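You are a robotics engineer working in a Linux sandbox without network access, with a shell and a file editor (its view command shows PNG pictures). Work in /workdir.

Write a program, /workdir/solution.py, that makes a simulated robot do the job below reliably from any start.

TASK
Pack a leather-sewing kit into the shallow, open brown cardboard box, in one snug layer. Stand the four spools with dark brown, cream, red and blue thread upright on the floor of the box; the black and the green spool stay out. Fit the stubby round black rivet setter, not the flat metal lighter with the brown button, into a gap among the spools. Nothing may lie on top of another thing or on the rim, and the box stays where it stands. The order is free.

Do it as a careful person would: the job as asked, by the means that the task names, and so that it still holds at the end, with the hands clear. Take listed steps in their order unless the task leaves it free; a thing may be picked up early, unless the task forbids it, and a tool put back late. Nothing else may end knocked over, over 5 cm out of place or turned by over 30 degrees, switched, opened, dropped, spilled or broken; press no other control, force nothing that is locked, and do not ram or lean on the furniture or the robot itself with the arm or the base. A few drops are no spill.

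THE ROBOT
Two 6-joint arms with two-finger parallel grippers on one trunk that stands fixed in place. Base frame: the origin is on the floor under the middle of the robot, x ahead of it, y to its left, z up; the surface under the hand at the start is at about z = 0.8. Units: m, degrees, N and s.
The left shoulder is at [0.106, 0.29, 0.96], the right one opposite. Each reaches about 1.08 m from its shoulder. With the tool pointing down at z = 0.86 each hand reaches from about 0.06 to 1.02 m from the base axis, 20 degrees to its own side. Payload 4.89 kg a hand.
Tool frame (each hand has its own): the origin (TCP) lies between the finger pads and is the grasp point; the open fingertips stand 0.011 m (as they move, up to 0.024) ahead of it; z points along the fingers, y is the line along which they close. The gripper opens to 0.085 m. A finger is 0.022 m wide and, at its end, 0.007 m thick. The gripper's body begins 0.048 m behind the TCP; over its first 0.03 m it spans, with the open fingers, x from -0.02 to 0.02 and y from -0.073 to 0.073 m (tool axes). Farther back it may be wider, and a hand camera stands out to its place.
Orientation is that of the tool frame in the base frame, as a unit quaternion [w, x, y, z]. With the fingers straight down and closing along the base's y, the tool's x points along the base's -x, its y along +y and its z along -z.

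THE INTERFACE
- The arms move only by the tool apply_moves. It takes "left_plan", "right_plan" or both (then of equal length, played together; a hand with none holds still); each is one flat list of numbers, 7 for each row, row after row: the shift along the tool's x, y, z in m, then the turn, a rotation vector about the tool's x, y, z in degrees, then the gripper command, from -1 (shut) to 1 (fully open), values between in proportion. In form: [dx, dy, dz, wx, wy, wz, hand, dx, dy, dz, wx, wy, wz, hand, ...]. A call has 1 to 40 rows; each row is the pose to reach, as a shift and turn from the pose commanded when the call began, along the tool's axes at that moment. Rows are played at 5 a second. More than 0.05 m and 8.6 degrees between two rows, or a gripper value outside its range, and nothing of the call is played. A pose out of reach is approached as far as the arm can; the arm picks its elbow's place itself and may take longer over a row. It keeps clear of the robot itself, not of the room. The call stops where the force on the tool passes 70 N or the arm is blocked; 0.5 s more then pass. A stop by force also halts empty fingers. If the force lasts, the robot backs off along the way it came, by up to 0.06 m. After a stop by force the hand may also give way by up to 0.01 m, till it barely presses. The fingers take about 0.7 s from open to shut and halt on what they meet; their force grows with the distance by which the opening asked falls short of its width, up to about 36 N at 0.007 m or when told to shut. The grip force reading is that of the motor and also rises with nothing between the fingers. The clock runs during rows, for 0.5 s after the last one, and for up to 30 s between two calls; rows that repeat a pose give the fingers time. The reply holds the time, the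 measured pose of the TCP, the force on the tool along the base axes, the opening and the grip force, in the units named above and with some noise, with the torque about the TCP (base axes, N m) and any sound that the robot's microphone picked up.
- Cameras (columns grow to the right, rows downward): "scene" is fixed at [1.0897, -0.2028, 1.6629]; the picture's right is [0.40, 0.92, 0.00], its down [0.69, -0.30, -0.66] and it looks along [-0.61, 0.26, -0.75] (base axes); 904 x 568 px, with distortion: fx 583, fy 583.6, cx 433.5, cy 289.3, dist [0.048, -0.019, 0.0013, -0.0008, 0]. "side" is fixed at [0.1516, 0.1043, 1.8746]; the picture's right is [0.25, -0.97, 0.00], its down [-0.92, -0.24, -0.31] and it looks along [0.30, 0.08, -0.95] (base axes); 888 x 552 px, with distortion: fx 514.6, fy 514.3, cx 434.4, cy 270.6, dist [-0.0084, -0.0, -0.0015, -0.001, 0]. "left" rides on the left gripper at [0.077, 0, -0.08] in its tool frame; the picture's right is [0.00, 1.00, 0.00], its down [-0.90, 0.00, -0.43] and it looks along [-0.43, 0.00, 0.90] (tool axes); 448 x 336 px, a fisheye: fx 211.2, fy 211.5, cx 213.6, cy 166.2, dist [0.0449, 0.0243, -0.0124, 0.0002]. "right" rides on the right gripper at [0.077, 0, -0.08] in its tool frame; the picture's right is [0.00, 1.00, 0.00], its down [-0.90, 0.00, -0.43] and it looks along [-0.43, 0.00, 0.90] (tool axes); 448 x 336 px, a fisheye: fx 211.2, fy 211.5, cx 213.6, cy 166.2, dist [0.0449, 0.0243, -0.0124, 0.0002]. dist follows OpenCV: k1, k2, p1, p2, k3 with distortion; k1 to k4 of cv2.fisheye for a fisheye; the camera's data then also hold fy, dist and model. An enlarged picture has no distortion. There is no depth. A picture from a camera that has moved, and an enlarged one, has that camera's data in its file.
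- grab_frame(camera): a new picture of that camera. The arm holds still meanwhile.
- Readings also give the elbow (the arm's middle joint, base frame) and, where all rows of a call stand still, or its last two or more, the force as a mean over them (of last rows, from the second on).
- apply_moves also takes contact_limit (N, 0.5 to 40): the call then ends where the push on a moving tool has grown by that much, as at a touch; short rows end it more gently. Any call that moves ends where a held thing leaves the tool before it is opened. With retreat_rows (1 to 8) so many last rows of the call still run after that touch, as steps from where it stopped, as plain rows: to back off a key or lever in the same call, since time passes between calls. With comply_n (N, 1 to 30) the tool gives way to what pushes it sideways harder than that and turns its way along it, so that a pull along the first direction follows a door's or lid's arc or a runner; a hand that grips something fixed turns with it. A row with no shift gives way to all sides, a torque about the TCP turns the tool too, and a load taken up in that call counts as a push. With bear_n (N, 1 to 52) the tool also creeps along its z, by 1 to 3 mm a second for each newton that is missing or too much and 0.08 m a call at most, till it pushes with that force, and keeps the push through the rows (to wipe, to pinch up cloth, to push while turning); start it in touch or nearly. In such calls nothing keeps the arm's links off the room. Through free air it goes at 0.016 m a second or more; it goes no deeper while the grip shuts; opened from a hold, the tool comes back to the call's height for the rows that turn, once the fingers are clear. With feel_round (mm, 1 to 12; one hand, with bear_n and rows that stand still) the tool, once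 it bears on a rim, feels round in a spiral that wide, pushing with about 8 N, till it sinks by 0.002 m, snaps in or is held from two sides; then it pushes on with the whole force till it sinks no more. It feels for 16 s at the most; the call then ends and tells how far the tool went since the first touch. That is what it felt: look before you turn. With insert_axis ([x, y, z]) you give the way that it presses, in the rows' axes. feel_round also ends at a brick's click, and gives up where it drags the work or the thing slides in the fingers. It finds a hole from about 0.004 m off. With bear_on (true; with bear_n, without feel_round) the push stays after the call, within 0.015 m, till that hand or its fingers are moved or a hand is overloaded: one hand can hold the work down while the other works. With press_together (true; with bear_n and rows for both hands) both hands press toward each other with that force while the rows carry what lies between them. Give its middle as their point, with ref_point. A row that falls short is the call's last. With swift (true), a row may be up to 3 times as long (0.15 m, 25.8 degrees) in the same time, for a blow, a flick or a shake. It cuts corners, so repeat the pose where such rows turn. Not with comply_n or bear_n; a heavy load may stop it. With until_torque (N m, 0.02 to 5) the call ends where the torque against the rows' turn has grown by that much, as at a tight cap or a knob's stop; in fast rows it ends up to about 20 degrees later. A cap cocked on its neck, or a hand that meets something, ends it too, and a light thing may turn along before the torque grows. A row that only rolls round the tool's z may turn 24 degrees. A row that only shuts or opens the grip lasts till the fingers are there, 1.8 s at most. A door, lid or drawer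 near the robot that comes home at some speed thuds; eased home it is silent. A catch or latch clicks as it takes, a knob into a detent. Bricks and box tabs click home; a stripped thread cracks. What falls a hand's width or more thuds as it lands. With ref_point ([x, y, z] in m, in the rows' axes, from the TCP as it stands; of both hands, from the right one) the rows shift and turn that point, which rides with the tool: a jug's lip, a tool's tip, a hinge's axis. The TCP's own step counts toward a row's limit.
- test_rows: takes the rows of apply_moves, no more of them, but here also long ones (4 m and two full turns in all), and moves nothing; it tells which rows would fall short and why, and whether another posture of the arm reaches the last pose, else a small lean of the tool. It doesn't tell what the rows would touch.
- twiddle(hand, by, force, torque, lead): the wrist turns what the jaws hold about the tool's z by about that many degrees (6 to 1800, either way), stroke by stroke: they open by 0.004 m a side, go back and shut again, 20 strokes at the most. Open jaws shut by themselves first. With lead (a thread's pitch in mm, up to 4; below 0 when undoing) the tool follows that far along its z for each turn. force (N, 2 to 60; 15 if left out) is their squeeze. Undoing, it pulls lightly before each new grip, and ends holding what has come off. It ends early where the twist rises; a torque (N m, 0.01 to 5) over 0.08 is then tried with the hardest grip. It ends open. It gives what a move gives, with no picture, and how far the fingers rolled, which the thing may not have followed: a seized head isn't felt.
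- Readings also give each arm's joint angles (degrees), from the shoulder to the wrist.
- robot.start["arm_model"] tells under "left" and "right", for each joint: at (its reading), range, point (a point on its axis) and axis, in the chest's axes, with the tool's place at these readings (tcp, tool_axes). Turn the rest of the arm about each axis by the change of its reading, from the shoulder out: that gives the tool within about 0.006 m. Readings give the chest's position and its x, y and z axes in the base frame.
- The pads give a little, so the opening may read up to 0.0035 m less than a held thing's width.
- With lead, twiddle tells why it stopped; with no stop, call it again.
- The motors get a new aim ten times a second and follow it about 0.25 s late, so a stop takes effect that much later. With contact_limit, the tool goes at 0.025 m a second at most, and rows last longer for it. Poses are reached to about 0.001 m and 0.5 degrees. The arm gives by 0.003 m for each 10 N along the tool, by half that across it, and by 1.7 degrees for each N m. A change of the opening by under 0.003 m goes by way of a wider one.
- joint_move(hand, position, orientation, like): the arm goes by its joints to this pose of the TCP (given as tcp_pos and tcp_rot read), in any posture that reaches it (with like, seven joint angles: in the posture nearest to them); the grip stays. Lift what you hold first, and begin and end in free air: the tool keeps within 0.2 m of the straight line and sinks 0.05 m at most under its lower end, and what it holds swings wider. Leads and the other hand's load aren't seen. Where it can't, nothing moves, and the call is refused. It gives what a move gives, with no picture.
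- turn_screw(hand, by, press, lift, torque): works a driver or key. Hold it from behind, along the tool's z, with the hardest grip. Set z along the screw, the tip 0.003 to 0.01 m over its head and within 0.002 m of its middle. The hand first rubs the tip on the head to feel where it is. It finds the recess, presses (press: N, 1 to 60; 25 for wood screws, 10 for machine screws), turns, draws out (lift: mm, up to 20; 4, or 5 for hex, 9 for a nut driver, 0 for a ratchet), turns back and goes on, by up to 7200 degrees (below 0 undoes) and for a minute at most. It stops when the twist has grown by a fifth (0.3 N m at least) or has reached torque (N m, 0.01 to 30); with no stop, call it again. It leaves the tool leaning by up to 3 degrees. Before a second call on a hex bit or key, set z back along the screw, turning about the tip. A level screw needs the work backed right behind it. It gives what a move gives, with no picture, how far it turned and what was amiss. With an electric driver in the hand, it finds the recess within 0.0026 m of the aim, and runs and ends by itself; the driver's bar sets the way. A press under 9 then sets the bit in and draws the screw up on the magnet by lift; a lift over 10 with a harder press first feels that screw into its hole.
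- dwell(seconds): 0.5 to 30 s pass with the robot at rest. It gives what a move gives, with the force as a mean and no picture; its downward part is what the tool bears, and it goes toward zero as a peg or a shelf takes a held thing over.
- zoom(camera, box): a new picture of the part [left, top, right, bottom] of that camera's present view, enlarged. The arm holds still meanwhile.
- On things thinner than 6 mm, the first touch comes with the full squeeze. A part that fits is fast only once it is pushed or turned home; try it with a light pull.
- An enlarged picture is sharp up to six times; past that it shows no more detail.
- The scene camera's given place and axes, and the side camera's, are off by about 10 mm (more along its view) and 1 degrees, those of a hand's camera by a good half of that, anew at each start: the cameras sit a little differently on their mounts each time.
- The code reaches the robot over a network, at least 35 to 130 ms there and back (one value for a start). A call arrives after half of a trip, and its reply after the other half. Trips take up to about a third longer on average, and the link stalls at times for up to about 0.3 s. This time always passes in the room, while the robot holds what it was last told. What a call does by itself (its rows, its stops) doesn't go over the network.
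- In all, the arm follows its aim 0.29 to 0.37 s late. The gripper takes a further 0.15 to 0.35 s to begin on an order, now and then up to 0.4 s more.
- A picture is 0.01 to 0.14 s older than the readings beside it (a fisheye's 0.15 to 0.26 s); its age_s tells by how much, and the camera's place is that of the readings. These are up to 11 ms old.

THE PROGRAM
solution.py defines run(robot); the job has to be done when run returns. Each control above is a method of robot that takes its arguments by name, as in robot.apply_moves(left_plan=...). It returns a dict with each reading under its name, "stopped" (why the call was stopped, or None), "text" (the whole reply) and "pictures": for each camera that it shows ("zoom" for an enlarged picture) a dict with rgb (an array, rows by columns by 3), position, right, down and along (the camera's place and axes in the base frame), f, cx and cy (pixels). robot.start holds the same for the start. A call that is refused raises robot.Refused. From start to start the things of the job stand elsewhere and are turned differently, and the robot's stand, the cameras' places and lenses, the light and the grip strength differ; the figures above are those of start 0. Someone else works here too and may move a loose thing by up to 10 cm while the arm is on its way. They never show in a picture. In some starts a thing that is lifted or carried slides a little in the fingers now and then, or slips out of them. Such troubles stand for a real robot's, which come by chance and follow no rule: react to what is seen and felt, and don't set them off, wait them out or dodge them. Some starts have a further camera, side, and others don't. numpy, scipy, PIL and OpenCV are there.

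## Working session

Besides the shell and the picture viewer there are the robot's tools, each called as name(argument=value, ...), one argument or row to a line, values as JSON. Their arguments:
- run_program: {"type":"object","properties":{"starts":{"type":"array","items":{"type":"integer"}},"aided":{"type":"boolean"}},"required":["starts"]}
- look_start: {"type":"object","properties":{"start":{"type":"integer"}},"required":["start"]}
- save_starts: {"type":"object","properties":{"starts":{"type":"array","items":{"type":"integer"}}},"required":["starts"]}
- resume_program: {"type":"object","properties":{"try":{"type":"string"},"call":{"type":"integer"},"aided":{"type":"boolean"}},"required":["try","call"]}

Start 0 reads:
t: 0.0
left_tcp_pos: [0.541, 0.4484, 1.0235]
left_tcp_rot: [0.0, 0.0, 1.0, 0.0]
left_ft_force: [-0.3, 0.7, -0.2]
left_moment: [-0.01, 0.01, 0.0]
left_finger_gap: 0.0853
left_grasp_force: 0.0
left_joint angles: [-19.5, -1.4, 0.0, 109.2, 107.7, 90.0, -19.5]
left_elbow: [0.0517, 0.4102, 1.3854]
right_tcp_pos: [0.4727, -0.0376, 1.1141]
right_tcp_rot: [0.001, -0.001, 1.0, 0.0]
right_ft_force: [-0.2, 0.2, 0.1]
right_moment: [-0.01, 0.0, 0.0]
right_finger_gap: 0.0853
right_grasp_force: 0.0
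right_joint angles: [29.1, 7.5, 0.0, 86.2, 93.8, 90.0, 29.0]
right_elbow: [0.1056, -0.384, 1.3836]
chest position: [-0.0, -0.0, 0.96]
chest axes: [[1.0, -0.0002, 0.0], [0.0002, 1.0, 0.0], [0.0, 0.0, 1.0]]
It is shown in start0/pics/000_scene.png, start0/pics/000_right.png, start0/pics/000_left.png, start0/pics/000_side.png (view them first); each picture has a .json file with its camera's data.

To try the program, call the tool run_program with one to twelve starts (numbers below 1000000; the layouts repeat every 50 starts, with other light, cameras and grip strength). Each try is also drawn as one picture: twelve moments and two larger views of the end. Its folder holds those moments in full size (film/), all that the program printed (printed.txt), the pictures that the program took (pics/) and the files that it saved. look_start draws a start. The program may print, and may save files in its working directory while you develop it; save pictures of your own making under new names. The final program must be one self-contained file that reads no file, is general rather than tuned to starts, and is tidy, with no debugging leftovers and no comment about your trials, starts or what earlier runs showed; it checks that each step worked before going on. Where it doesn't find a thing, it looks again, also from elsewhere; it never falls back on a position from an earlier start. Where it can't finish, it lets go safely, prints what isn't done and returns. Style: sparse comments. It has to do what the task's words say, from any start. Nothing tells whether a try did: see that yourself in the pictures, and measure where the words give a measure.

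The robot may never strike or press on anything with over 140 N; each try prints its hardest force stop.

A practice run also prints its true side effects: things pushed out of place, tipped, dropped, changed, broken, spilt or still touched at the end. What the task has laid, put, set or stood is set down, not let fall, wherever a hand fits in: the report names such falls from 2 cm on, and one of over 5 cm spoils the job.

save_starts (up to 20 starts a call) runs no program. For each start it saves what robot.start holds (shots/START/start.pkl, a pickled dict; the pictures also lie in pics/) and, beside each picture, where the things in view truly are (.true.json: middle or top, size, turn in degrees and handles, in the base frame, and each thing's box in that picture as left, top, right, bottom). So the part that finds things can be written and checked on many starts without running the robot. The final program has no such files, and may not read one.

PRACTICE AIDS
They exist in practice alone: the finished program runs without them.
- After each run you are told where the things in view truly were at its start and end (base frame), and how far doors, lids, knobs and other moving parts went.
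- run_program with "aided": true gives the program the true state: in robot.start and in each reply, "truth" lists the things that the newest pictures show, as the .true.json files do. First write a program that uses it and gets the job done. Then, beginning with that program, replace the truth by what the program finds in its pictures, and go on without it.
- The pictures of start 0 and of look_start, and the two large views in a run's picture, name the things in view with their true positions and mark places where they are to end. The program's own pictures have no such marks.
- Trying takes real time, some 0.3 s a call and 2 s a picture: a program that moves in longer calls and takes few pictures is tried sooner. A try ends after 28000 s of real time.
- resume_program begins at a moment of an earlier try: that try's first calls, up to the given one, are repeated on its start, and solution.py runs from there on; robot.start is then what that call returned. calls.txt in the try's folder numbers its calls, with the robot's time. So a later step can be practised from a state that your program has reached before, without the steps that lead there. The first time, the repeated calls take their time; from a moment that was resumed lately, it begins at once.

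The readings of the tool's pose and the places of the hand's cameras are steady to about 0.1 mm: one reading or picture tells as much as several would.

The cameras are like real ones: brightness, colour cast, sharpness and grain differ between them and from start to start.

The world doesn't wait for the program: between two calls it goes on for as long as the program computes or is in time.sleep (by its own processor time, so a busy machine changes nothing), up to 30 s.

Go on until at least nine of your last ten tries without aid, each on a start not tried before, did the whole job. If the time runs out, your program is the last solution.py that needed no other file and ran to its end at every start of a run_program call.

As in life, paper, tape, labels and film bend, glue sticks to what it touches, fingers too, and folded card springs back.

```bash
cd /workdir; ls -laR . | head -50; cat start0/pics/*.json; nproc; free -g; python3 -c "import cv2, scipy, numpy; print(cv2.__version__, scipy.__version__, numpy.__version__)"; pip list 2>/dev/null
```

```text
.:
total 16
drwxr-xr-x  4 agent agent 4096 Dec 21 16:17 .
drwxr-xr-x 22 root  root  4096 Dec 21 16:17 ..
drwxr-xr-x  2 agent agent 4096 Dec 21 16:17 pics
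drwxr-xr-x  3 agent agent 4096 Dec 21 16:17 start0

./pics:
total 8
drwxr-xr-x 2 agent agent 4096 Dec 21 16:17 .
drwxr-xr-x 4 agent agent 4096 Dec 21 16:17 ..

./start0:
total 12
drwxr-xr-x 3 agent agent 4096 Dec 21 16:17 .
drwxr-xr-x 4 agent agent 4096 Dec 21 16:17 ..
drwxr-xr-x 2 agent agent 4096 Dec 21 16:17 pics

./start0/pics:
total 1692
drwxr-xr-x 2 agent agent   4096 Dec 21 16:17 .
drwxr-xr-x 3 agent agent   4096 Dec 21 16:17 ..
-rw-r--r-- 1 agent agent    272 Jan  1  1970 000_left.json
-rw-r--r-- 1 agent agent 191495 Jan  1  1970 000_left.png
-rw-r--r-- 1 agent agent    271 Jan  1  1970 000_right.json
-rw-r--r-- 1 agent agent 212280 Jan  1  1970 000_right.png
-rw-r--r-- 1 agent agent    274 Jan  1  1970 000_scene.json
-rw-r--r-- 1 agent agent 661148 Jan  1  1970 000_scene.png
-rw-r--r-- 1 agent agent    274 Jan  1  1970 000_side.json
-rw-r--r-- 1 agent agent 637518 Jan  1  1970 000_side.png
{"position": [0.4636, 0.4478, 1.1036], "right": [0.0001, 1.0, -0.0007], "down": [0.9032, 0.0002, 0.4293], "along": [0.4293, -0.0006, -0.9032], "f": 211.2, "cx": 213.6, "cy": 166.2, "fy": 211.5, "dist": [0.0449, 0.0243, -0.0124, 0.0002], "model": "fisheye", "age_s": 0.186}{"position": [0.3963, -0.0388, 1.1947], "right": [-0.0018, 1.0, -0.001], "down": [0.9026, 0.002, 0.4306], "along": [0.4306, -0.0001, -0.9026], "f": 211.2, "cx": 213.6, "cy": 166.2, "fy": 211.5, "dist": [0.0449, 0.0243, -0.0124, 0.0002], "model": "fisheye", "age_s": 0.21}{"position": [1.0897, -0.2028, 1.6629], "right": [0.3954, 0.9185, 0.0], "down": [0.691, -0.2974, -0.6589], "along": [-0.6052, 0.2605, -0.7522], "f": 583.0, "cx": 433.5, "cy": 289.3, "fy": 583.6, "dist": [0.048, -0.019, 0.0013, -0.0008, 0], "model": "radial", "age_s": 0.083}{"position": [0.1516, 0.1043, 1.8746], "right": [0.2536, -0.9673, 0.0],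 "down": [-0.9187, -0.2409, -0.313], "along": [0.3028, 0.0794, -0.9497], "f": 514.6, "cx": 434.4, "cy": 270.6, "fy": 514.3, "dist": [-0.0084, -0.0, -0.0015, -0.001, 0], "model": "radial", "age_s": 0.059}2
               total        used        free      shared  buff/cache   available
Mem:               3           0           3           0           0           3
Swap:              0           0           0
4.12.0 1.16.1 2.3.5
```

View /workdir/start0/pics/000_scene.png

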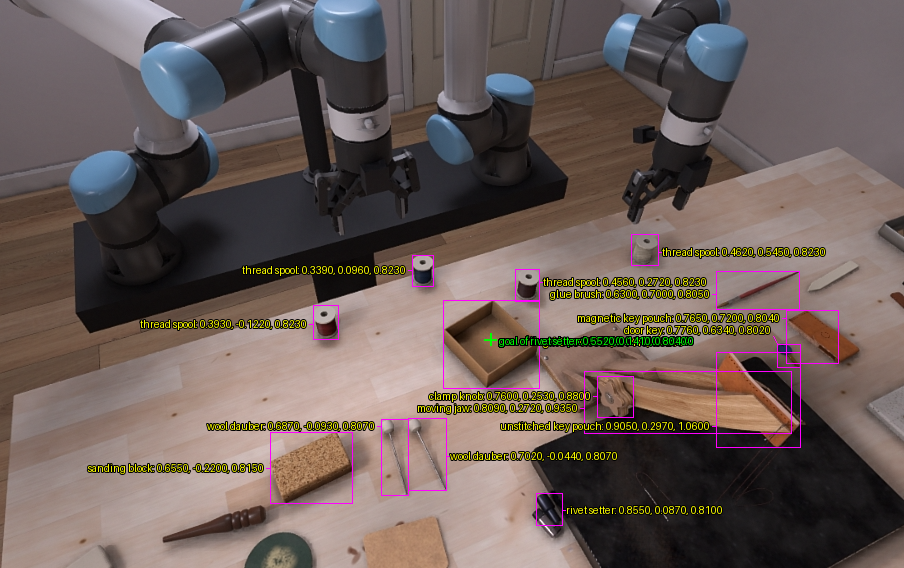

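View /workdir/start0/pics/000_side.png

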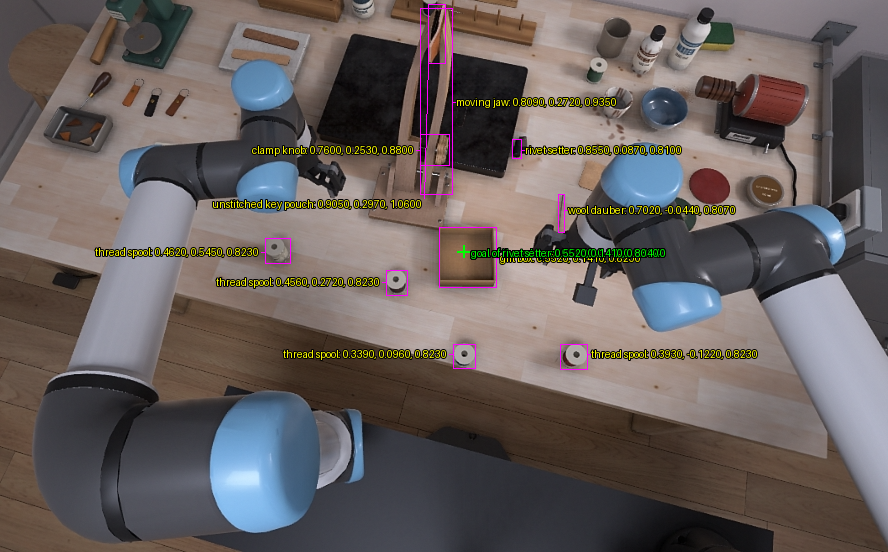

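View /workdir/start0/pics/000_left.png

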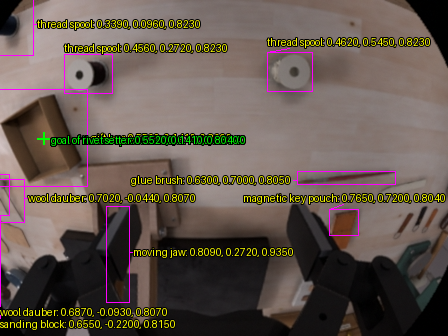

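View /workdir/start0/pics/000_right.png

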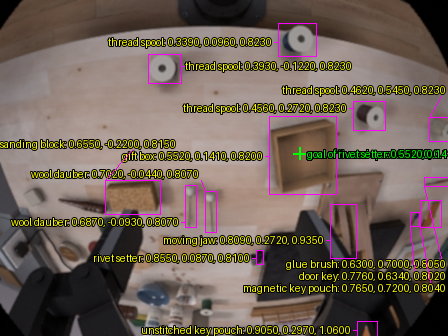

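save_starts(
  starts=[0,1,2,3,4,5,6,7,8,9,10,11,12,13,14,15,16,17,18,19],
)

```text
shots/0: start.pkl, pics/000_scene.true.json, pics/000_right.true.json, pics/000_left.true.json, pics/000_side.true.json
shots/1: start.pkl, pics/000_scene.true.json, pics/000_right.true.json, pics/000_left.true.json, pics/000_side.true.json
shots/2: start.pkl, pics/000_scene.true.json, pics/000_right.true.json, pics/000_left.true.json, pics/000_side.true.json
shots/3: start.pkl, pics/000_scene.true.json, pics/000_right.true.json, pics/000_left.true.json, pics/000_side.true.json
shots/4: start.pkl, pics/000_scene.true.json, pics/000_right.true.json, pics/000_left.true.json, pics/000_side.true.json
shots/5: start.pkl, pics/000_scene.true.json, pics/000_right.true.json, pics/000_left.true.json, pics/000_side.true.json
shots/6: start.pkl, pics/000_scene.true.json, pics/000_right.true.json, pics/000_left.true.json, pics/000_side.true.json
shots/7: start.pkl, pics/000_scene.true.json, pics/000_right.true.json, pics/000_left.true.json, pics/000_side.true.json
shots/8: start.pkl, pics/000_scene.true.json, pics/000_right.true.json, pics/000_left.true.json, pics/000_side.true.json
shots/9: start.pkl, pics/000_scene.true.json, pics/000_right.true.json, pics/000_left.true.json, pics/000_side.true.json
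shots/10: start.pkl, pics/000_scene.true.json, pics/000_right.true.json, pics/000_left.true.json, pics/000_side.true.json
shots/11: start.pkl, pics/000_scene.true.json, pics/000_right.true.json, pics/000_left.true.json, pics/000_side.true.json
shots/12: start.pkl, pics/000_scene.true.json, pics/000_right.true.json, pics/000_left.true.json, pics/000_side.true.json
shots/13: start.pkl, pics/000_scene.true.json, pics/000_right.true.json, pics/000_left.true.json, pics/000_side.true.json
shots/14: start.pkl, pics/000_scene.true.json, pics/000_right.true.json, pics/000_left.true.json, pics/000_side.true.json
shots/15: start.pkl, pics/000_scene.true.json, pics/000_right.true.json, pics/000_left.true.json, pics/000_side.true.json
shots/16: start.pkl, pics/000_scene.true.json, pics/000_right.true.json, pics/000_left.true.json, pics/000_side.true.json
shots/17: start.pkl, pics/000_scene.true.json, pics/000_right.true.json, pics/000_left.true.json, pics/000_side.true.json
shots/18: start.pkl, pics/000_scene.true.json, pics/000_right.true.json, pics/000_left.true.json, pics/000_side.true.json
shots/19: start.pkl, pics/000_scene.true.json, pics/000_right.true.json, pics/000_left.true.json, pics/000_side.true.json
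```

```bash
cd /workdir; ls shots/0 shots/0/pics; cat shots/0/pics/000_scene.true.json; echo; python3 -c "
import pickle
s=pickle.load(open('shots/0/start.pkl','rb'))
for k,v in s.items():
    if k=='pictures':
        for c,p in v.items(): print(c,{a:(b if a!='rgb' else b.shape) for a,b in p.items()})
    else: print(k,':',v)
"
```

```text
shots/0:
pics
start.pkl

shots/0/pics:
000_left.json
000_left.png
000_left.true.json
000_right.json
000_right.png
000_right.true.json
000_scene.json
000_scene.png
000_scene.true.json
000_side.json
000_side.png
000_side.true.json
{"time_s": 0.0, "things": [{"name": "thread spool", "centre": [0.456, 0.272, 0.823], "size": [0.041, 0.041, 0.047], "yaw": -148.0, "tilt": 0, "foot_top_z": [0.8, 0.847], "box": [515, 269, 539, 301]}, {"name": "gift box", "top": [0.552, 0.141, 0.804], "size": [0.114, 0.119], "yaw": 104.0}, {"name": "thread spool", "centre": [0.462, 0.545, 0.823], "size": [0.041, 0.041, 0.047], "yaw": 5.0, "tilt": 0, "foot_top_z": [0.8, 0.847], "box": [631, 234, 658, 265]}, {"name": "thread spool", "centre": [0.393, -0.122, 0.823], "size": [0.041, 0.041, 0.047], "yaw": 115.0, "tilt": 0, "foot_top_z": [0.8, 0.847], "box": [313, 305, 338, 339]}, {"name": "thread spool", "centre": [0.339, 0.096, 0.823], "size": [0.041, 0.041, 0.047], "yaw": 14.0, "tilt": 0, "foot_top_z": [0.8, 0.847], "box": [412, 255, 433, 286]}, {"name": "rivet setter", "centre": [0.855, 0.087, 0.81], "size": [0.02, 0.02, 0.044], "yaw": -85.0, "tilt": 90, "foot_top_z": [0.798, 0.821], "box": [536, 493, 562, 525]}, {"name": "clamp knob", "centre": [0.76, 0.253, 0.88], "handles": [[0.76, 0.248, 0.88]], "moves": "turns", "axis": [0.06, -1.0, 0.0], "pivot": [0.76, 0.249, 0.88], "now": 0.0, "shut_open": [-660.0, 1800.0], "box": [597, 376, 633, 417]}, {"name": "moving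 jaw", "centre": [0.809, 0.272, 0.935], "moves": "slides", "axis": [0.06, -1.0, 0.0], "now": 0.0, "shut_open": [-0.006, 0.015], "box": [584, 371, 791, 433]}, {"name": "glue brush", "centre": [0.63, 0.7, 0.805], "size": [0.225, 0.009, 0.01], "yaw": -86.0, "tilt": 0, "foot_top_z": [0.8, 0.81], "box": [716, 271, 799, 309]}, {"name": "wool dauber", "centre": [0.687, -0.093, 0.807], "size": [0.022, 0.022, 0.125], "yaw": 112.0, "tilt": 95, "foot_top_z": [0.789, 0.824], "box": [381, 419, 408, 495]}, {"name": "wool dauber", "centre": [0.702, -0.044, 0.807], "size": [0.022, 0.022, 0.125], "yaw": 120.0, "tilt": 95, "foot_top_z": [0.789, 0.824], "box": [408, 418, 446, 490]}, {"name": "gift box", "centre": [0.552, 0.141, 0.82], "size": [0.12, 0.125, 0.04], "yaw": 104.0, "tilt": 0, "foot_top_z": [0.8, 0.84], "box": [443, 300, 539, 388]}, {"name": "door key", "centre": [0.776, 0.634, 0.802], "size": [0.052, 0.024, 0.004], "yaw": -10.0, "tilt": 0, "foot_top_z": [0.8, 0.804], "box": [777, 344, 800, 367]}, {"name": "sanding block", "centre": [0.655, -0.22, 0.815], "size": [0.11, 0.062, 0.03], "yaw": -85.0, "tilt": 0, "foot_top_z": [0.8, 0.83], "box": [270, 432, 352, 503]}, {"name": "unstitched key pouch", "centre": [0.905, 0.297, 1.06], "size": [0.014, 0.108, 0.052], "yaw": -87.0, "tilt": 0, "foot_top_z": [1.034, 1.086], "box": [716, 352, 800, 447]}, {"name": "magnetic key pouch", "centre": [0.765, 0.72, 0.804], "size": [0.052, 0.107, 0.009], "yaw": -84.0, "tilt": 0, "foot_top_z": [0.8, 0.809], "box": [786, 310, 838, 363]}]}
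stopped : None
text : t: 0.0
left_tcp_pos: [0.541, 0.4484, 1.0235]
left_tcp_rot: [0.0, 0.0, 1.0, 0.0]
left_ft_force: [-0.3, 0.7, -0.2]
left_moment: [-0.01, 0.01, 0.0]
left_finger_gap: 0.0853
left_grasp_force: 0.0
left_joint angles: [-19.5, -1.4, 0.0, 109.2, 107.7, 90.0, -19.5]
left_elbow: [0.0517, 0.4102, 1.3854]
right_tcp_pos: [0.4727, -0.0376, 1.1141]
right_tcp_rot: [0.001, -0.001, 1.0, 0.0]
right_ft_force: [-0.2, 0.2, 0.1]
right_moment: [-0.01, 0.0, 0.0]
right_finger_gap: 0.0853
right_grasp_force: 0.0
right_joint angles: [29.1, 7.5, 0.0, 86.2, 93.8, 90.0, 29.0]
right_elbow: [0.1056, -0.384, 1.3836]
chest position: [-0.0, -0.0, 0.96]
chest axes: [[1.0, -0.0002, 0.0], [0.0002, 1.0, 0.0], [0.0, 0.0, 1.0]]
t : 0.0
left_tcp_pos : [0.541, 0.4484, 1.0235]
left_tcp_rot : [0.0, 0.0, 1.0, 0.0]
left_ft_force : [-0.3, 0.7, -0.2]
left_moment : [-0.01, 0.01, 0.0]
left_finger_gap : 0.0853
left_grasp_force : 0.0
left_joint angles : [-19.5, -1.4, 0.0, 109.2, 107.7, 90.0, -19.5]
left_elbow : [0.0517, 0.4102, 1.3854]
right_tcp_pos : [0.4727, -0.0376, 1.1141]
right_tcp_rot : [0.001, -0.001, 1.0, 0.0]
right_ft_force : [-0.2, 0.2, 0.1]
right_moment : [-0.01, 0.0, 0.0]
right_finger_gap : 0.0853
right_grasp_force : 0.0
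right_joint angles : [29.1, 7.5, 0.0, 86.2, 93.8, 90.0, 29.0]
right_elbow : [0.1056, -0.384, 1.3836]
chest position : [-0.0, -0.0, 0.96]
chest axes : [[1.0, -0.0002, 0.0], [0.0002, 1.0, 0.0], [0.0, 0.0, 1.0]]
scene {'position': array([ 1.0897, -0.2028,  1.6629]), 'right': array([0.3954, 0.9185, 0.    ]), 'down': array([ 0.691 , -0.2974, -0.6589]), 'along': array([-0.6052,  0.2605, -0.7522]), 'f': 583.0, 'cx': 433.5, 'cy': 289.3, 'fy': 583.6, 'dist': array([ 0.048 , -0.019 ,  0.0013, -0.0008,  0.    ]), 'model': 'radial', 'age_s': 0.083, 'rgb': (568, 904, 3)}
right {'position': array([ 0.3963, -0.0388,  1.1947]), 'right': array([-0.0018,  1.    , -0.001 ]), 'down': array([0.9026, 0.002 , 0.4306]), 'along': array([ 4.306e-01, -1.000e-04, -9.026e-01]), 'f': 211.2, 'cx': 213.6, 'cy': 166.2, 'fy': 211.5, 'dist': array([ 0.0449,  0.0243, -0.0124,  0.0002]), 'model': 'fisheye', 'age_s': 0.21, 'rgb': (336, 448, 3)}
left {'position': array([0.4636, 0.4478, 1.1036]), 'right': array([ 1.e-04,  1.e+00, -7.e-04]), 'down': array([9.032e-01, 2.000e-04, 4.293e-01]), 'along': array([ 4.293e-01, -6.000e-04, -9.032e-01]), 'f': 211.2, 'cx': 213.6, 'cy': 166.2, 'fy': 211.5, 'dist': array([ 0.0449,  0.0243, -0.0124,  0.0002]), 'model': 'fisheye', 'age_s': 0.186, 'rgb': (336, 448, 3)}
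side {'position': array([0.1516, 0.1043, 1.8746]), 'right': array([ 0.2536, -0.9673,  0.    ]), 'down': array([-0.9187, -0.2409, -0.313 ]), 'along': array([ 0.3028,  0.0794, -0.9497]), 'f': 514.6, 'cx': 434.4, 'cy': 270.6, 'fy': 514.3, 'dist': array([-0.0084, -0.    , -0.0015, -0.001 ,  0.    ]), 'model': 'radial', 'age_s': 0.059, 'rgb': (552, 888, 3)}
arm_model : {'left': {'at': [-19.53, -1.43, 0.0, 109.17, 107.74, 90.0, -19.54], 'range': [[-170.0, 170.0], [-95.0, 112.0], [0.0, 0.0], [2.0, 164.0], [-66.0, 273.0], [-170.0, 170.0], [-175.0, 175.0]], 'point': [[0.06, 0.42, 0.0], [0.1061, 0.2899, 0.0], [0.1061, 0.2899, 0.0], [0.0524, 0.4099, 0.4249], [0.4042, 0.5347, 0.3054], [0.4467, 0.415, 0.3054], [0.5409, 0.4484, 0.2054]], 'axis': [[0.0, 0.0, -1.0], [-0.3344, 0.9424, 0.0], [0.0, 0.0, 0.0], [-0.3344, 0.9424, 0.0], [0.3344, -0.9424, 0.0], [0.9424, 0.3344, 0.0], [0.0, 0.0001, 1.0]], 'slides': [False, False, False, False, False, False, False], 'tcp': [0.5409, 0.4484, 0.0634], 'tool_axes': [[-1.0, 0.0002, 0.0], [0.0002, 1.0, -0.0001], [0.0, -0.0001, -1.0]]}, 'right': {'at': [29.07, 7.46, 0.0, 86.25, 93.78, 90.05, 28.99], 'range': [[-170.0, 170.0], [-95.0, 112.0], [0.0, 0.0], [2.0, 164.0], [-66.0, 273.0], [-170.0, 170.0], [-175.0, 175.0]], 'point': [[0.06, -0.42, 0.0], [-0.007, -0.2994, 0.0], [-0.007, -0.2994, 0.0], [0.1049, -0.3871, 0.4214], [0.4468, -0.197, 0.396], [0.3851, -0.086, 0.396], [0.4726, -0.0374, 0.2962]], 'axis': [[0.0, 0.0, 1.0], [-0.4858, 0.8741, 0.0], [0.0, 0.0, 0.0], [-0.4858, 0.8741, 0.0], [0.4858, -0.8741, 0.0], [-0.8741, -0.4858, -0.0012], [0.0014, -0.0002, -1.0]], 'slides': [False, False, False, False, False, False, False], 'tcp': [0.4728, -0.0375, 0.1541], 'tool_axes': [[-1.0, -0.0013, -0.0014], [-0.0013, 1.0, -0.0002], [0.0014, -0.0002, -1.0]]}}
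```

View /workdir/shots/0/pics/000_scene.png

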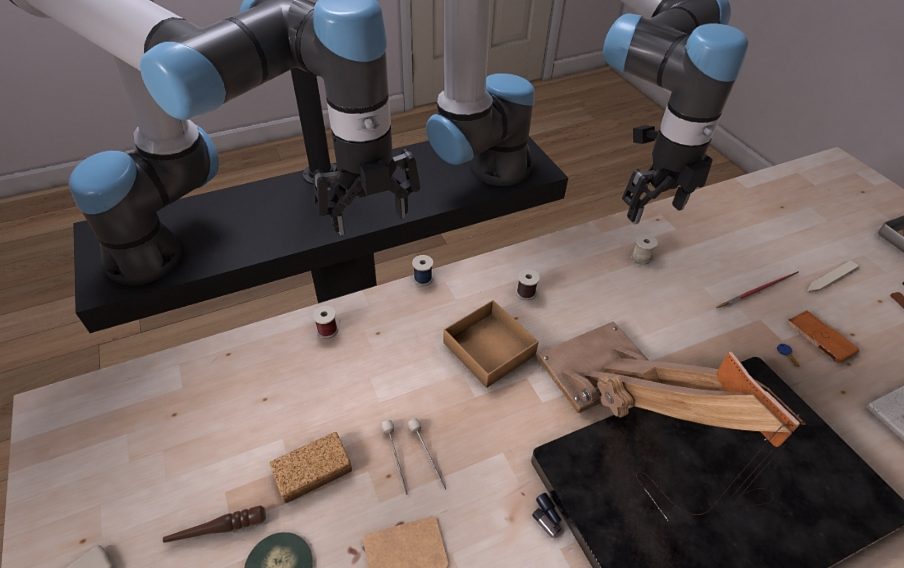

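```bash
cd /workdir; cat > mont.py <<'E'
import sys, cv2, numpy as np
def mont(ims, cols, w=None, labels=None):
    w = w or max(i.shape[1] for i in ims)
    ims=[cv2.resize(i,(w,int(i.shape[0]*w/i.shape[1])),interpolation=cv2.INTER_AREA if i.shape[1]>w else cv2.INTER_CUBIC) for i in ims]
    h=max(i.shape[0] for i in ims)
    rows=(len(ims)+cols-1)//cols
    out=np.zeros((rows*h,cols*w,3),np.uint8)
    for k,i in enumerate(ims):
        i=i.copy()
        if labels: cv2.putText(i,str(labels[k]),(4,16),cv2.FONT_HERSHEY_SIMPLEX,0.5,(0,255,255),1,cv2.LINE_AA)
        out[(k//cols)*h:(k//cols)*h+i.shape[0],(k%cols)*w:(k%cols+1)*w]=i
    return out
if __name__=='__main__':
    out,cols,w=sys.argv[1],int(sys.argv[2]),int(sys.argv[3])
    fs=sys.argv[4:]
    cv2.imwrite(out,mont([cv2.imread(f) for f in fs],cols,w,[f[-32:] for f in fs]))
E
mkdir -p v; python3 mont.py v/a.png 2 900 shots/{1,2,3,4,5,6}/pics/000_scene.png;  python3 mont.py v/b.png 2 900 shots/{7,8,9,10,11,12}/pics/000_scene.png
python3 - <<'E'
import json,glob,pickle
for s in range(20):
    th={}
    for f in glob.glob(f'shots/{s}/pics/*.true.json'):
        for t in json.load(open(f))['things']:
            if 'centre' in t: th[(t['name'],tuple(t['centre']))]=t
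    st=pickle.load(open(f'shots/{s}/start.pkl','rb'))
    print(s, list(st['pictures']), st['left_tcp_pos'], st['right_tcp_pos'], st['chest position'], st['pictures']['scene']['position'],st['pictures']['scene']['rgb'].shape)
    for k,t in sorted(th.items()):
        if any(w in k[0] for w in ['spool','box','setter','lighter','unst']): print('    ',k,t.get('size'),t.get('yaw'),t.get('tilt'))
E
```

```text
0 ['scene', 'right', 'left', 'side'] [0.541, 0.4484, 1.0235] [0.4727, -0.0376, 1.1141] [-0.0, -0.0, 0.96] [ 1.0897 -0.2028  1.6629] (568, 904, 3)
     ('gift box', (0.552, 0.141, 0.82)) [0.12, 0.125, 0.04] 104.0 0
     ('rivet setter', (0.855, 0.087, 0.81)) [0.02, 0.02, 0.044] -85.0 90
     ('thread spool', (0.339, 0.096, 0.823)) [0.041, 0.041, 0.047] 14.0 0
     ('thread spool', (0.393, -0.122, 0.823)) [0.041, 0.041, 0.047] 115.0 0
     ('thread spool', (0.456, 0.272, 0.823)) [0.041, 0.041, 0.047] -148.0 0
     ('thread spool', (0.462, 0.545, 0.823)) [0.041, 0.041, 0.047] 5.0 0
     ('unstitched key pouch', (0.905, 0.297, 1.06)) [0.014, 0.108, 0.052] -87.0 0
1 ['scene', 'right', 'left', 'side'] [0.5924, 0.2672, 1.0546] [0.6306, -0.2931, 1.1277] [-0.0, 0.0, 0.9601] [ 1.1671 -0.4015  1.4891] (568, 904, 3)
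     ('gift box', (0.562, 0.117, 0.82)) [0.12, 0.125, 0.04] 165.0 0
     ('rivet setter', (0.855, 0.087, 0.81)) [0.02, 0.02, 0.044] -85.0 90
     ('thread spool', (0.357, -0.276, 0.823)) [0.041, 0.041, 0.047] -108.0 0
     ('thread spool', (0.372, 0.016, 0.823)) [0.041, 0.041, 0.047] -171.0 0
     ('thread spool', (0.432, 0.253, 0.823)) [0.041, 0.041, 0.047] 95.0 0
     ('thread spool', (0.526, -0.394, 0.823)) [0.041, 0.041, 0.047] 101.0 0
     ('unstitched key pouch', (0.905, 0.297, 1.06)) [0.014, 0.108, 0.052] -87.0 0
2 ['scene', 'right', 'left', 'side'] [0.5519, 0.0958, 1.1096] [0.4988, -0.2553, 1.093] [0.0001, 0.0002, 0.9601] [ 0.9878 -0.9607  1.7846] (568, 904, 3)
     ('gift box', (0.541, 0.043, 0.82)) [0.12, 0.125, 0.04] -80.0 0
     ('mini lighter', (0.869, 0.072, 0.806)) [0.015, 0.041, 0.013] -75.0 0
     ('rivet setter', (0.855, 0.087, 0.81)) [0.02, 0.02, 0.044] -85.0 90
     ('thread spool', (0.358, -0.351, 0.823)) [0.041, 0.041, 0.047] 21.0 0
     ('thread spool', (0.377, -0.437, 0.823)) [0.041, 0.041, 0.047] -46.0 0
     ('thread spool', (0.444, -0.077, 0.823)) [0.041, 0.041, 0.047] 77.0 0
     ('thread spool', (0.579, 0.244, 0.823)) [0.041, 0.041, 0.047] -150.0 0
     ('unstitched key pouch', (0.905, 0.297, 1.06)) [0.014, 0.108, 0.052] -87.0 0
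3 ['scene', 'right', 'left', 'side'] [0.5808, 0.2271, 1.0941] [0.6679, -0.2734, 1.0273] [-0.0002, 0.0, 0.9599] [0.0182 0.6304 1.393 ] (568, 904, 3)
     ('rivet setter', (0.805, 0.087, 0.81)) [0.02, 0.02, 0.044] -85.0 90
     ('thread spool', (0.325, -0.209, 0.823)) [0.041, 0.041, 0.047] 107.0 0
     ('thread spool', (0.344, -0.357, 0.823)) [0.041, 0.041, 0.047] 81.0 0
     ('thread spool', (0.398, 0.29, 0.823)) [0.041, 0.041, 0.047] 126.0 0
     ('thread spool', (0.444, 0.217, 0.823)) [0.041, 0.041, 0.047] 106.0 0
     ('unstitched key pouch', (0.855, 0.297, 1.06)) [0.014, 0.108, 0.052] -87.0 0
4 ['scene', 'right', 'left', 'side'] [0.5444, 0.1334, 1.1135] [0.6238, -0.3987, 1.1284] [0.0001, -0.0002, 0.9599] [ 1.1019 -0.0605  1.8063] (568, 904, 3)
     ('rivet setter', (0.805, 0.137, 0.81)) [0.02, 0.02, 0.044] -85.0 90
     ('thread spool', (0.443, 0.357, 0.823)) [0.041, 0.041, 0.047] 75.0 0
     ('thread spool', (0.448, -0.27, 0.823)) [0.041, 0.041, 0.047] 112.0 0
     ('thread spool', (0.494, -0.546, 0.823)) [0.041, 0.041, 0.047] -75.0 0
     ('thread spool', (0.516, 0.099, 0.823)) [0.041, 0.041, 0.047] 0.0 0
5 ['scene', 'right', 'left', 'side'] [0.5227, 0.3261, 1.1224] [0.5414, -0.1445, 1.1171] [-0.0001, 0.0001, 0.96] [ 0.8198 -0.5207  1.4965] (568, 904, 3)
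     ('gift box', (0.46, 0.017, 0.82)) [0.12, 0.125, 0.04] 157.0 0
     ('rivet setter', (0.805, 0.087, 0.81)) [0.02, 0.02, 0.044] -85.0 90
     ('thread spool', (0.302, -0.083, 0.823)) [0.041, 0.041, 0.047] 30.0 0
     ('thread spool', (0.353, -0.162, 0.823)) [0.041, 0.041, 0.047] 47.0 0
     ('thread spool', (0.393, 0.235, 0.823)) [0.041, 0.041, 0.047] -79.0 0
     ('thread spool', (0.411, 0.398, 0.823)) [0.041, 0.041, 0.047] -134.0 0
     ('unstitched key pouch', (0.855, 0.297, 1.06)) [0.014, 0.108, 0.052] -87.0 0
6 ['scene', 'right', 'left', 'side'] [0.6739, 0.3073, 1.0863] [0.5346, -0.1687, 1.1267] [-0.0001, 0.0001, 0.9599] [ 0.1822 -0.8428  1.4673] (568, 904, 3)
     ('gift box', (0.475, -0.011, 0.82)) [0.12, 0.125, 0.04] 154.0 0
     ('rivet setter', (0.855, 0.087, 0.81)) [0.02, 0.02, 0.044] -85.0 90
     ('thread spool', (0.377, 0.288, 0.823)) [0.041, 0.041, 0.047] 19.0 0
     ('thread spool', (0.379, -0.136, 0.823)) [0.041, 0.041, 0.047] 79.0 0
     ('thread spool', (0.421, -0.431, 0.823)) [0.041, 0.041, 0.047] -118.0 0
     ('thread spool', (0.559, 0.193, 0.823)) [0.041, 0.041, 0.047] 139.0 0
     ('unstitched key pouch', (0.905, 0.297, 1.06)) [0.014, 0.108, 0.052] -87.0 0
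7 ['scene', 'right', 'left', 'side'] [0.6024, 0.1512, 1.0995] [0.5852, -0.3673, 1.1263] [-0.0001, -0.0, 0.9601] [ 1.1729 -0.1211  1.6208] (568, 904, 3)
     ('gift box', (0.43, -0.067, 0.82)) [0.12, 0.125, 0.04] -97.0 0
     ('rivet setter', (0.905, 0.087, 0.81)) [0.02, 0.02, 0.044] -85.0 90
     ('thread spool', (0.471, -0.333, 0.823)) [0.041, 0.041, 0.047] 156.0 0
     ('thread spool', (0.498, 0.281, 0.823)) [0.041, 0.041, 0.047] 10.0 0
     ('thread spool', (0.514, 0.119, 0.823)) [0.041, 0.041, 0.047] 125.0 0
     ('thread spool', (0.616, -0.319, 0.823)) [0.041, 0.041, 0.047] -29.0 0
     ('unstitched key pouch', (0.955, 0.297, 1.06)) [0.014, 0.108, 0.052] -87.0 0
8 ['scene', 'right', 'left', 'side'] [0.5541, 0.0839, 1.0969] [0.5176, -0.3693, 1.0912] [0.0001, 0.0001, 0.9599] [ 0.074  -0.6882  1.3913] (568, 904, 3)
     ('gift box', (0.38, -0.149, 0.82)) [0.12, 0.125, 0.04] -180.0 0
     ('rivet setter', (0.855, 0.037, 0.81)) [0.02, 0.02, 0.044] -85.0 90
     ('thread spool', (0.441, -0.33, 0.823)) [0.041, 0.041, 0.047] 130.0 0
     ('thread spool', (0.479, 0.162, 0.823)) [0.041, 0.041, 0.047] -174.0 0
     ('thread spool', (0.527, -0.28, 0.823)) [0.041, 0.041, 0.047] -163.0 0
     ('thread spool', (0.541, 0.053, 0.823)) [0.041, 0.041, 0.047] -78.0 0
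     ('unstitched key pouch', (0.905, 0.247, 1.06)) [0.014, 0.108, 0.052] -87.0 0
9 ['scene', 'right', 'left', 'side'] [0.5503, 0.1071, 1.0964] [0.5126, -0.3547, 1.0907] [0.0, -0.0002, 0.9599] [ 1.0729 -0.6285  1.4703] (568, 904, 3)
     ('gift box', (0.464, -0.154, 0.82)) [0.12, 0.125, 0.04] 146.0 0
     ('rivet setter', (0.805, 0.087, 0.81)) [0.02, 0.02, 0.044] -85.0 90
     ('thread spool', (0.322, -0.173, 0.823)) [0.041, 0.041, 0.047] 146.0 0
     ('thread spool', (0.424, 0.141, 0.823)) [0.041, 0.041, 0.047] -146.0 0
     ('thread spool', (0.508, 0.097, 0.823)) [0.041, 0.041, 0.047] -31.0 0
     ('thread spool', (0.511, -0.512, 0.823)) [0.041, 0.041, 0.047] -135.0 0
     ('unstitched key pouch', (0.855, 0.297, 1.06)) [0.014, 0.108, 0.052] -87.0 0
10 ['scene', 'right', 'left', 'side'] [0.6844, 0.258, 1.0396] [0.6918, -0.3789, 1.0301] [-0.0, -0.0001, 0.96] [ 0.1568 -0.7837  1.3877] (568, 904, 3)
     ('rivet setter', (0.855, 0.137, 0.81)) [0.02, 0.02, 0.044] -85.0 90
     ('thread spool', (0.344, -0.433, 0.823)) [0.041, 0.041, 0.047] -19.0 0
     ('thread spool', (0.512, 0.148, 0.823)) [0.041, 0.041, 0.047] 99.0 0
     ('thread spool', (0.536, -0.38, 0.823)) [0.041, 0.041, 0.047] 27.0 0
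     ('thread spool', (0.574, 0.23, 0.823)) [0.041, 0.041, 0.047] 2.0 0
11 ['scene', 'right', 'left', 'side'] [0.5381, 0.1565, 1.1132] [0.4836, -0.2832, 1.0941] [0.0, -0.0001, 0.9599] [1.0628 0.0025 1.645 ] (568, 904, 3)
     ('gift box', (0.483, -0.018, 0.82)) [0.12, 0.125, 0.04] 6.0 0
     ('rivet setter', (0.805, 0.137, 0.81)) [0.02, 0.02, 0.044] -85.0 90
     ('thread spool', (0.304, -0.081, 0.823)) [0.041, 0.041, 0.047] 142.0 0
     ('thread spool', (0.314, 0.071, 0.823)) [0.041, 0.041, 0.047] 128.0 0
     ('thread spool', (0.315, -0.402, 0.823)) [0.041, 0.041, 0.047] 113.0 0
     ('thread spool', (0.517, 0.109, 0.823)) [0.041, 0.041, 0.047] 71.0 0
     ('unstitched key pouch', (0.856, 0.347, 1.06)) [0.014, 0.108, 0.052] -87.0 0
12 ['scene', 'right', 'left', 'side'] [0.6166, 0.3818, 1.0726] [0.4725, -0.0406, 1.1169] [0.0001, 0.0, 0.9598] [ 1.1857 -0.2316  1.4323] (568, 904, 3)
     ('gift box', (0.454, 0.132, 0.82)) [0.12, 0.125, 0.04] 179.0 0
     ('rivet setter', (0.905, 0.087, 0.81)) [0.02, 0.02, 0.044] -85.0 90
     ('thread spool', (0.443, 0.432, 0.823)) [0.041, 0.041, 0.047] -153.0 0
     ('thread spool', (0.486, -0.157, 0.823)) [0.041, 0.041, 0.047] -93.0 0
     ('thread spool', (0.568, -0.11, 0.823)) [0.041, 0.041, 0.047] -147.0 0
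     ('thread spool', (0.582, 0.498, 0.823)) [0.041, 0.041, 0.047] -38.0 0
     ('unstitched key pouch', (0.955, 0.297, 1.06)) [0.014, 0.108, 0.052] -87.0 0
13 ['scene', 'right', 'left', 'side'] [0.5923, 0.4849, 1.0609] [0.5602, -0.0102, 1.0826] [0.0, 0.0, 0.96] [ 1.0875 -0.3206  1.4167] (568, 904, 3)
     ('gift box', (0.555, 0.054, 0.82)) [0.12, 0.125, 0.04] -80.0 0
     ('rivet setter', (0.855, 0.087, 0.81)) [0.02, 0.02, 0.044] -85.0 90
     ('thread spool', (0.387, 0.409, 0.823)) [0.041, 0.041, 0.047] -85.0 0
     ('thread spool', (0.394, 0.014, 0.823)) [0.041, 0.041, 0.047] -101.0 0
     ('thread spool', (0.416, 0.101, 0.823)) [0.041, 0.041, 0.047] -136.0 0
     ('thread spool', (0.433, 0.268, 0.823)) [0.041, 0.041, 0.047] -68.0 0
     ('unstitched key pouch', (0.905, 0.297, 1.06)) [0.014, 0.108, 0.052] -87.0 0
14 ['scene', 'right', 'left', 'side'] [0.5299, 0.497, 1.0866] [0.4714, -0.0521, 1.1304] [0.0002, 0.0, 0.9599] [0.9141 0.605  1.5835] (568, 904, 3)
     ('gift box', (0.499, 0.038, 0.82)) [0.12, 0.125, 0.04] -13.0 0
     ('rivet setter', (0.805, 0.087, 0.81)) [0.02, 0.02, 0.044] -85.0 90
     ('thread spool', (0.294, -0.13, 0.823)) [0.041, 0.041, 0.047] 20.0 0
     ('thread spool', (0.365, 0.471, 0.823)) [0.041, 0.041, 0.047] 18.0 0
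     ('thread spool', (0.388, 0.029, 0.823)) [0.041, 0.041, 0.047] -12.0 0
     ('thread spool', (0.515, 0.344, 0.823)) [0.041, 0.041, 0.047] 36.0 0
     ('unstitched key pouch', (0.855, 0.297, 1.06)) [0.014, 0.108, 0.052] -87.0 0
15 ['scene', 'right', 'left', 'side'] [0.5792, 0.4606, 1.0977] [0.5586, -0.0417, 1.0884] [0.0001, 0.0, 0.9601] [ 1.0211 -0.1951  1.6165] (568, 904, 3)
     ('gift box', (0.405, 0.104, 0.82)) [0.12, 0.125, 0.04] -90.0 0
     ('rivet setter', (0.855, 0.087, 0.81)) [0.02, 0.02, 0.044] -85.0 90
     ('thread spool', (0.371, -0.004, 0.823)) [0.041, 0.041, 0.047] 114.0 0
     ('thread spool', (0.493, 0.557, 0.823)) [0.041, 0.041, 0.047] -45.0 0
     ('thread spool', (0.509, 0.057, 0.823)) [0.041, 0.041, 0.047] -120.0 0
     ('thread spool', (0.551, -0.028, 0.823)) [0.041, 0.041, 0.047] -104.0 0
     ('unstitched key pouch', (0.905, 0.297, 1.06)) [0.014, 0.108, 0.052] -87.0 0
16 ['scene', 'right', 'left', 'side'] [0.6093, 0.335, 1.032] [0.5412, -0.1459, 1.0277] [0.0, 0.0001, 0.9599] [ 1.1639 -0.4125  1.4351] (568, 904, 3)
     ('gift box', (0.459, 0.116, 0.82)) [0.12, 0.125, 0.04] 89.0 0
     ('rivet setter', (0.905, 0.087, 0.81)) [0.02, 0.02, 0.044] -85.0 90
     ('thread spool', (0.417, 0.333, 0.823)) [0.041, 0.041, 0.047] -140.0 0
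     ('thread spool', (0.511, -0.222, 0.823)) [0.041, 0.041, 0.047] 74.0 0
     ('thread spool', (0.511, 0.525, 0.823)) [0.041, 0.041, 0.047] -46.0 0
     ('thread spool', (0.605, -0.221, 0.823)) [0.041, 0.041, 0.047] 138.0 0
     ('unstitched key pouch', (0.955, 0.297, 1.06)) [0.014, 0.108, 0.052] -87.0 0
17 ['scene', 'right', 'left', 'side'] [0.6386, 0.1923, 1.0245] [0.5474, -0.3228, 1.1215] [0.0, -0.0, 0.9599] [ 1.1129 -0.3369  1.7015] (568, 904, 3)
     ('gift box', (0.549, -0.163, 0.82)) [0.12, 0.125, 0.04] 126.0 0
     ('mini lighter', (0.919, 0.072, 0.806)) [0.015, 0.041, 0.013] -75.0 0
     ('rivet setter', (0.905, 0.087, 0.81)) [0.02, 0.02, 0.044] -85.0 90
     ('thread spool', (0.451, -0.412, 0.823)) [0.041, 0.041, 0.047] 119.0 0
     ('thread spool', (0.48, -0.314, 0.823)) [0.041, 0.041, 0.047] 9.0 0
     ('thread spool', (0.483, 0.193, 0.823)) [0.041, 0.041, 0.047] -77.0 0
     ('thread spool', (0.522, 0.031, 0.823)) [0.041, 0.041, 0.047] 45.0 0
     ('unstitched key pouch', (0.955, 0.297, 1.06)) [0.014, 0.108, 0.052] -87.0 0
18 ['scene', 'right', 'left', 'side'] [0.5906, 0.29, 1.0723] [0.5514, -0.1, 1.0705] [0.0, -0.0001, 0.96] [ 0.9868 -0.0274  1.6942] (568, 904, 3)
     ('gift box', (0.369, 0.007, 0.82)) [0.12, 0.125, 0.04] 118.0 0
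     ('rivet setter', (0.805, 0.137, 0.81)) [0.02, 0.02, 0.044] -85.0 90
     ('thread spool', (0.305, 0.148, 0.823)) [0.041, 0.041, 0.047] -29.0 0
     ('thread spool', (0.318, 0.394, 0.823)) [0.041, 0.041, 0.047] -146.0 0
     ('thread spool', (0.455, -0.14, 0.823)) [0.041, 0.041, 0.047] -105.0 0
     ('thread spool', (0.518, -0.207, 0.823)) [0.041, 0.041, 0.047] 114.0 0
     ('unstitched key pouch', (0.856, 0.347, 1.06)) [0.014, 0.108, 0.052] -87.0 0
19 ['scene', 'right', 'left', 'side'] [0.557, 0.0623, 1.0535] [0.4995, -0.4875, 1.0695] [0.0001, 0.0001, 0.9601] [1.0525 0.2661 1.5885] (568, 904, 3)
     ('gift box', (0.553, -0.209, 0.82)) [0.12, 0.125, 0.04] 81.0 0
     ('mini lighter', (0.919, 0.023, 0.806)) [0.015, 0.041, 0.013] -75.0 0
     ('rivet setter', (0.905, 0.037, 0.81)) [0.02, 0.02, 0.044] -85.0 90
     ('thread spool', (0.483, 0.016, 0.823)) [0.041, 0.041, 0.047] 66.0 0
     ('thread spool', (0.496, -0.448, 0.823)) [0.041, 0.041, 0.047] -105.0 0
     ('thread spool', (0.547, -0.085, 0.823)) [0.041, 0.041, 0.047] 161.0 0
     ('thread spool', (0.594, -0.488, 0.823)) [0.041, 0.041, 0.047] -158.0 0
```

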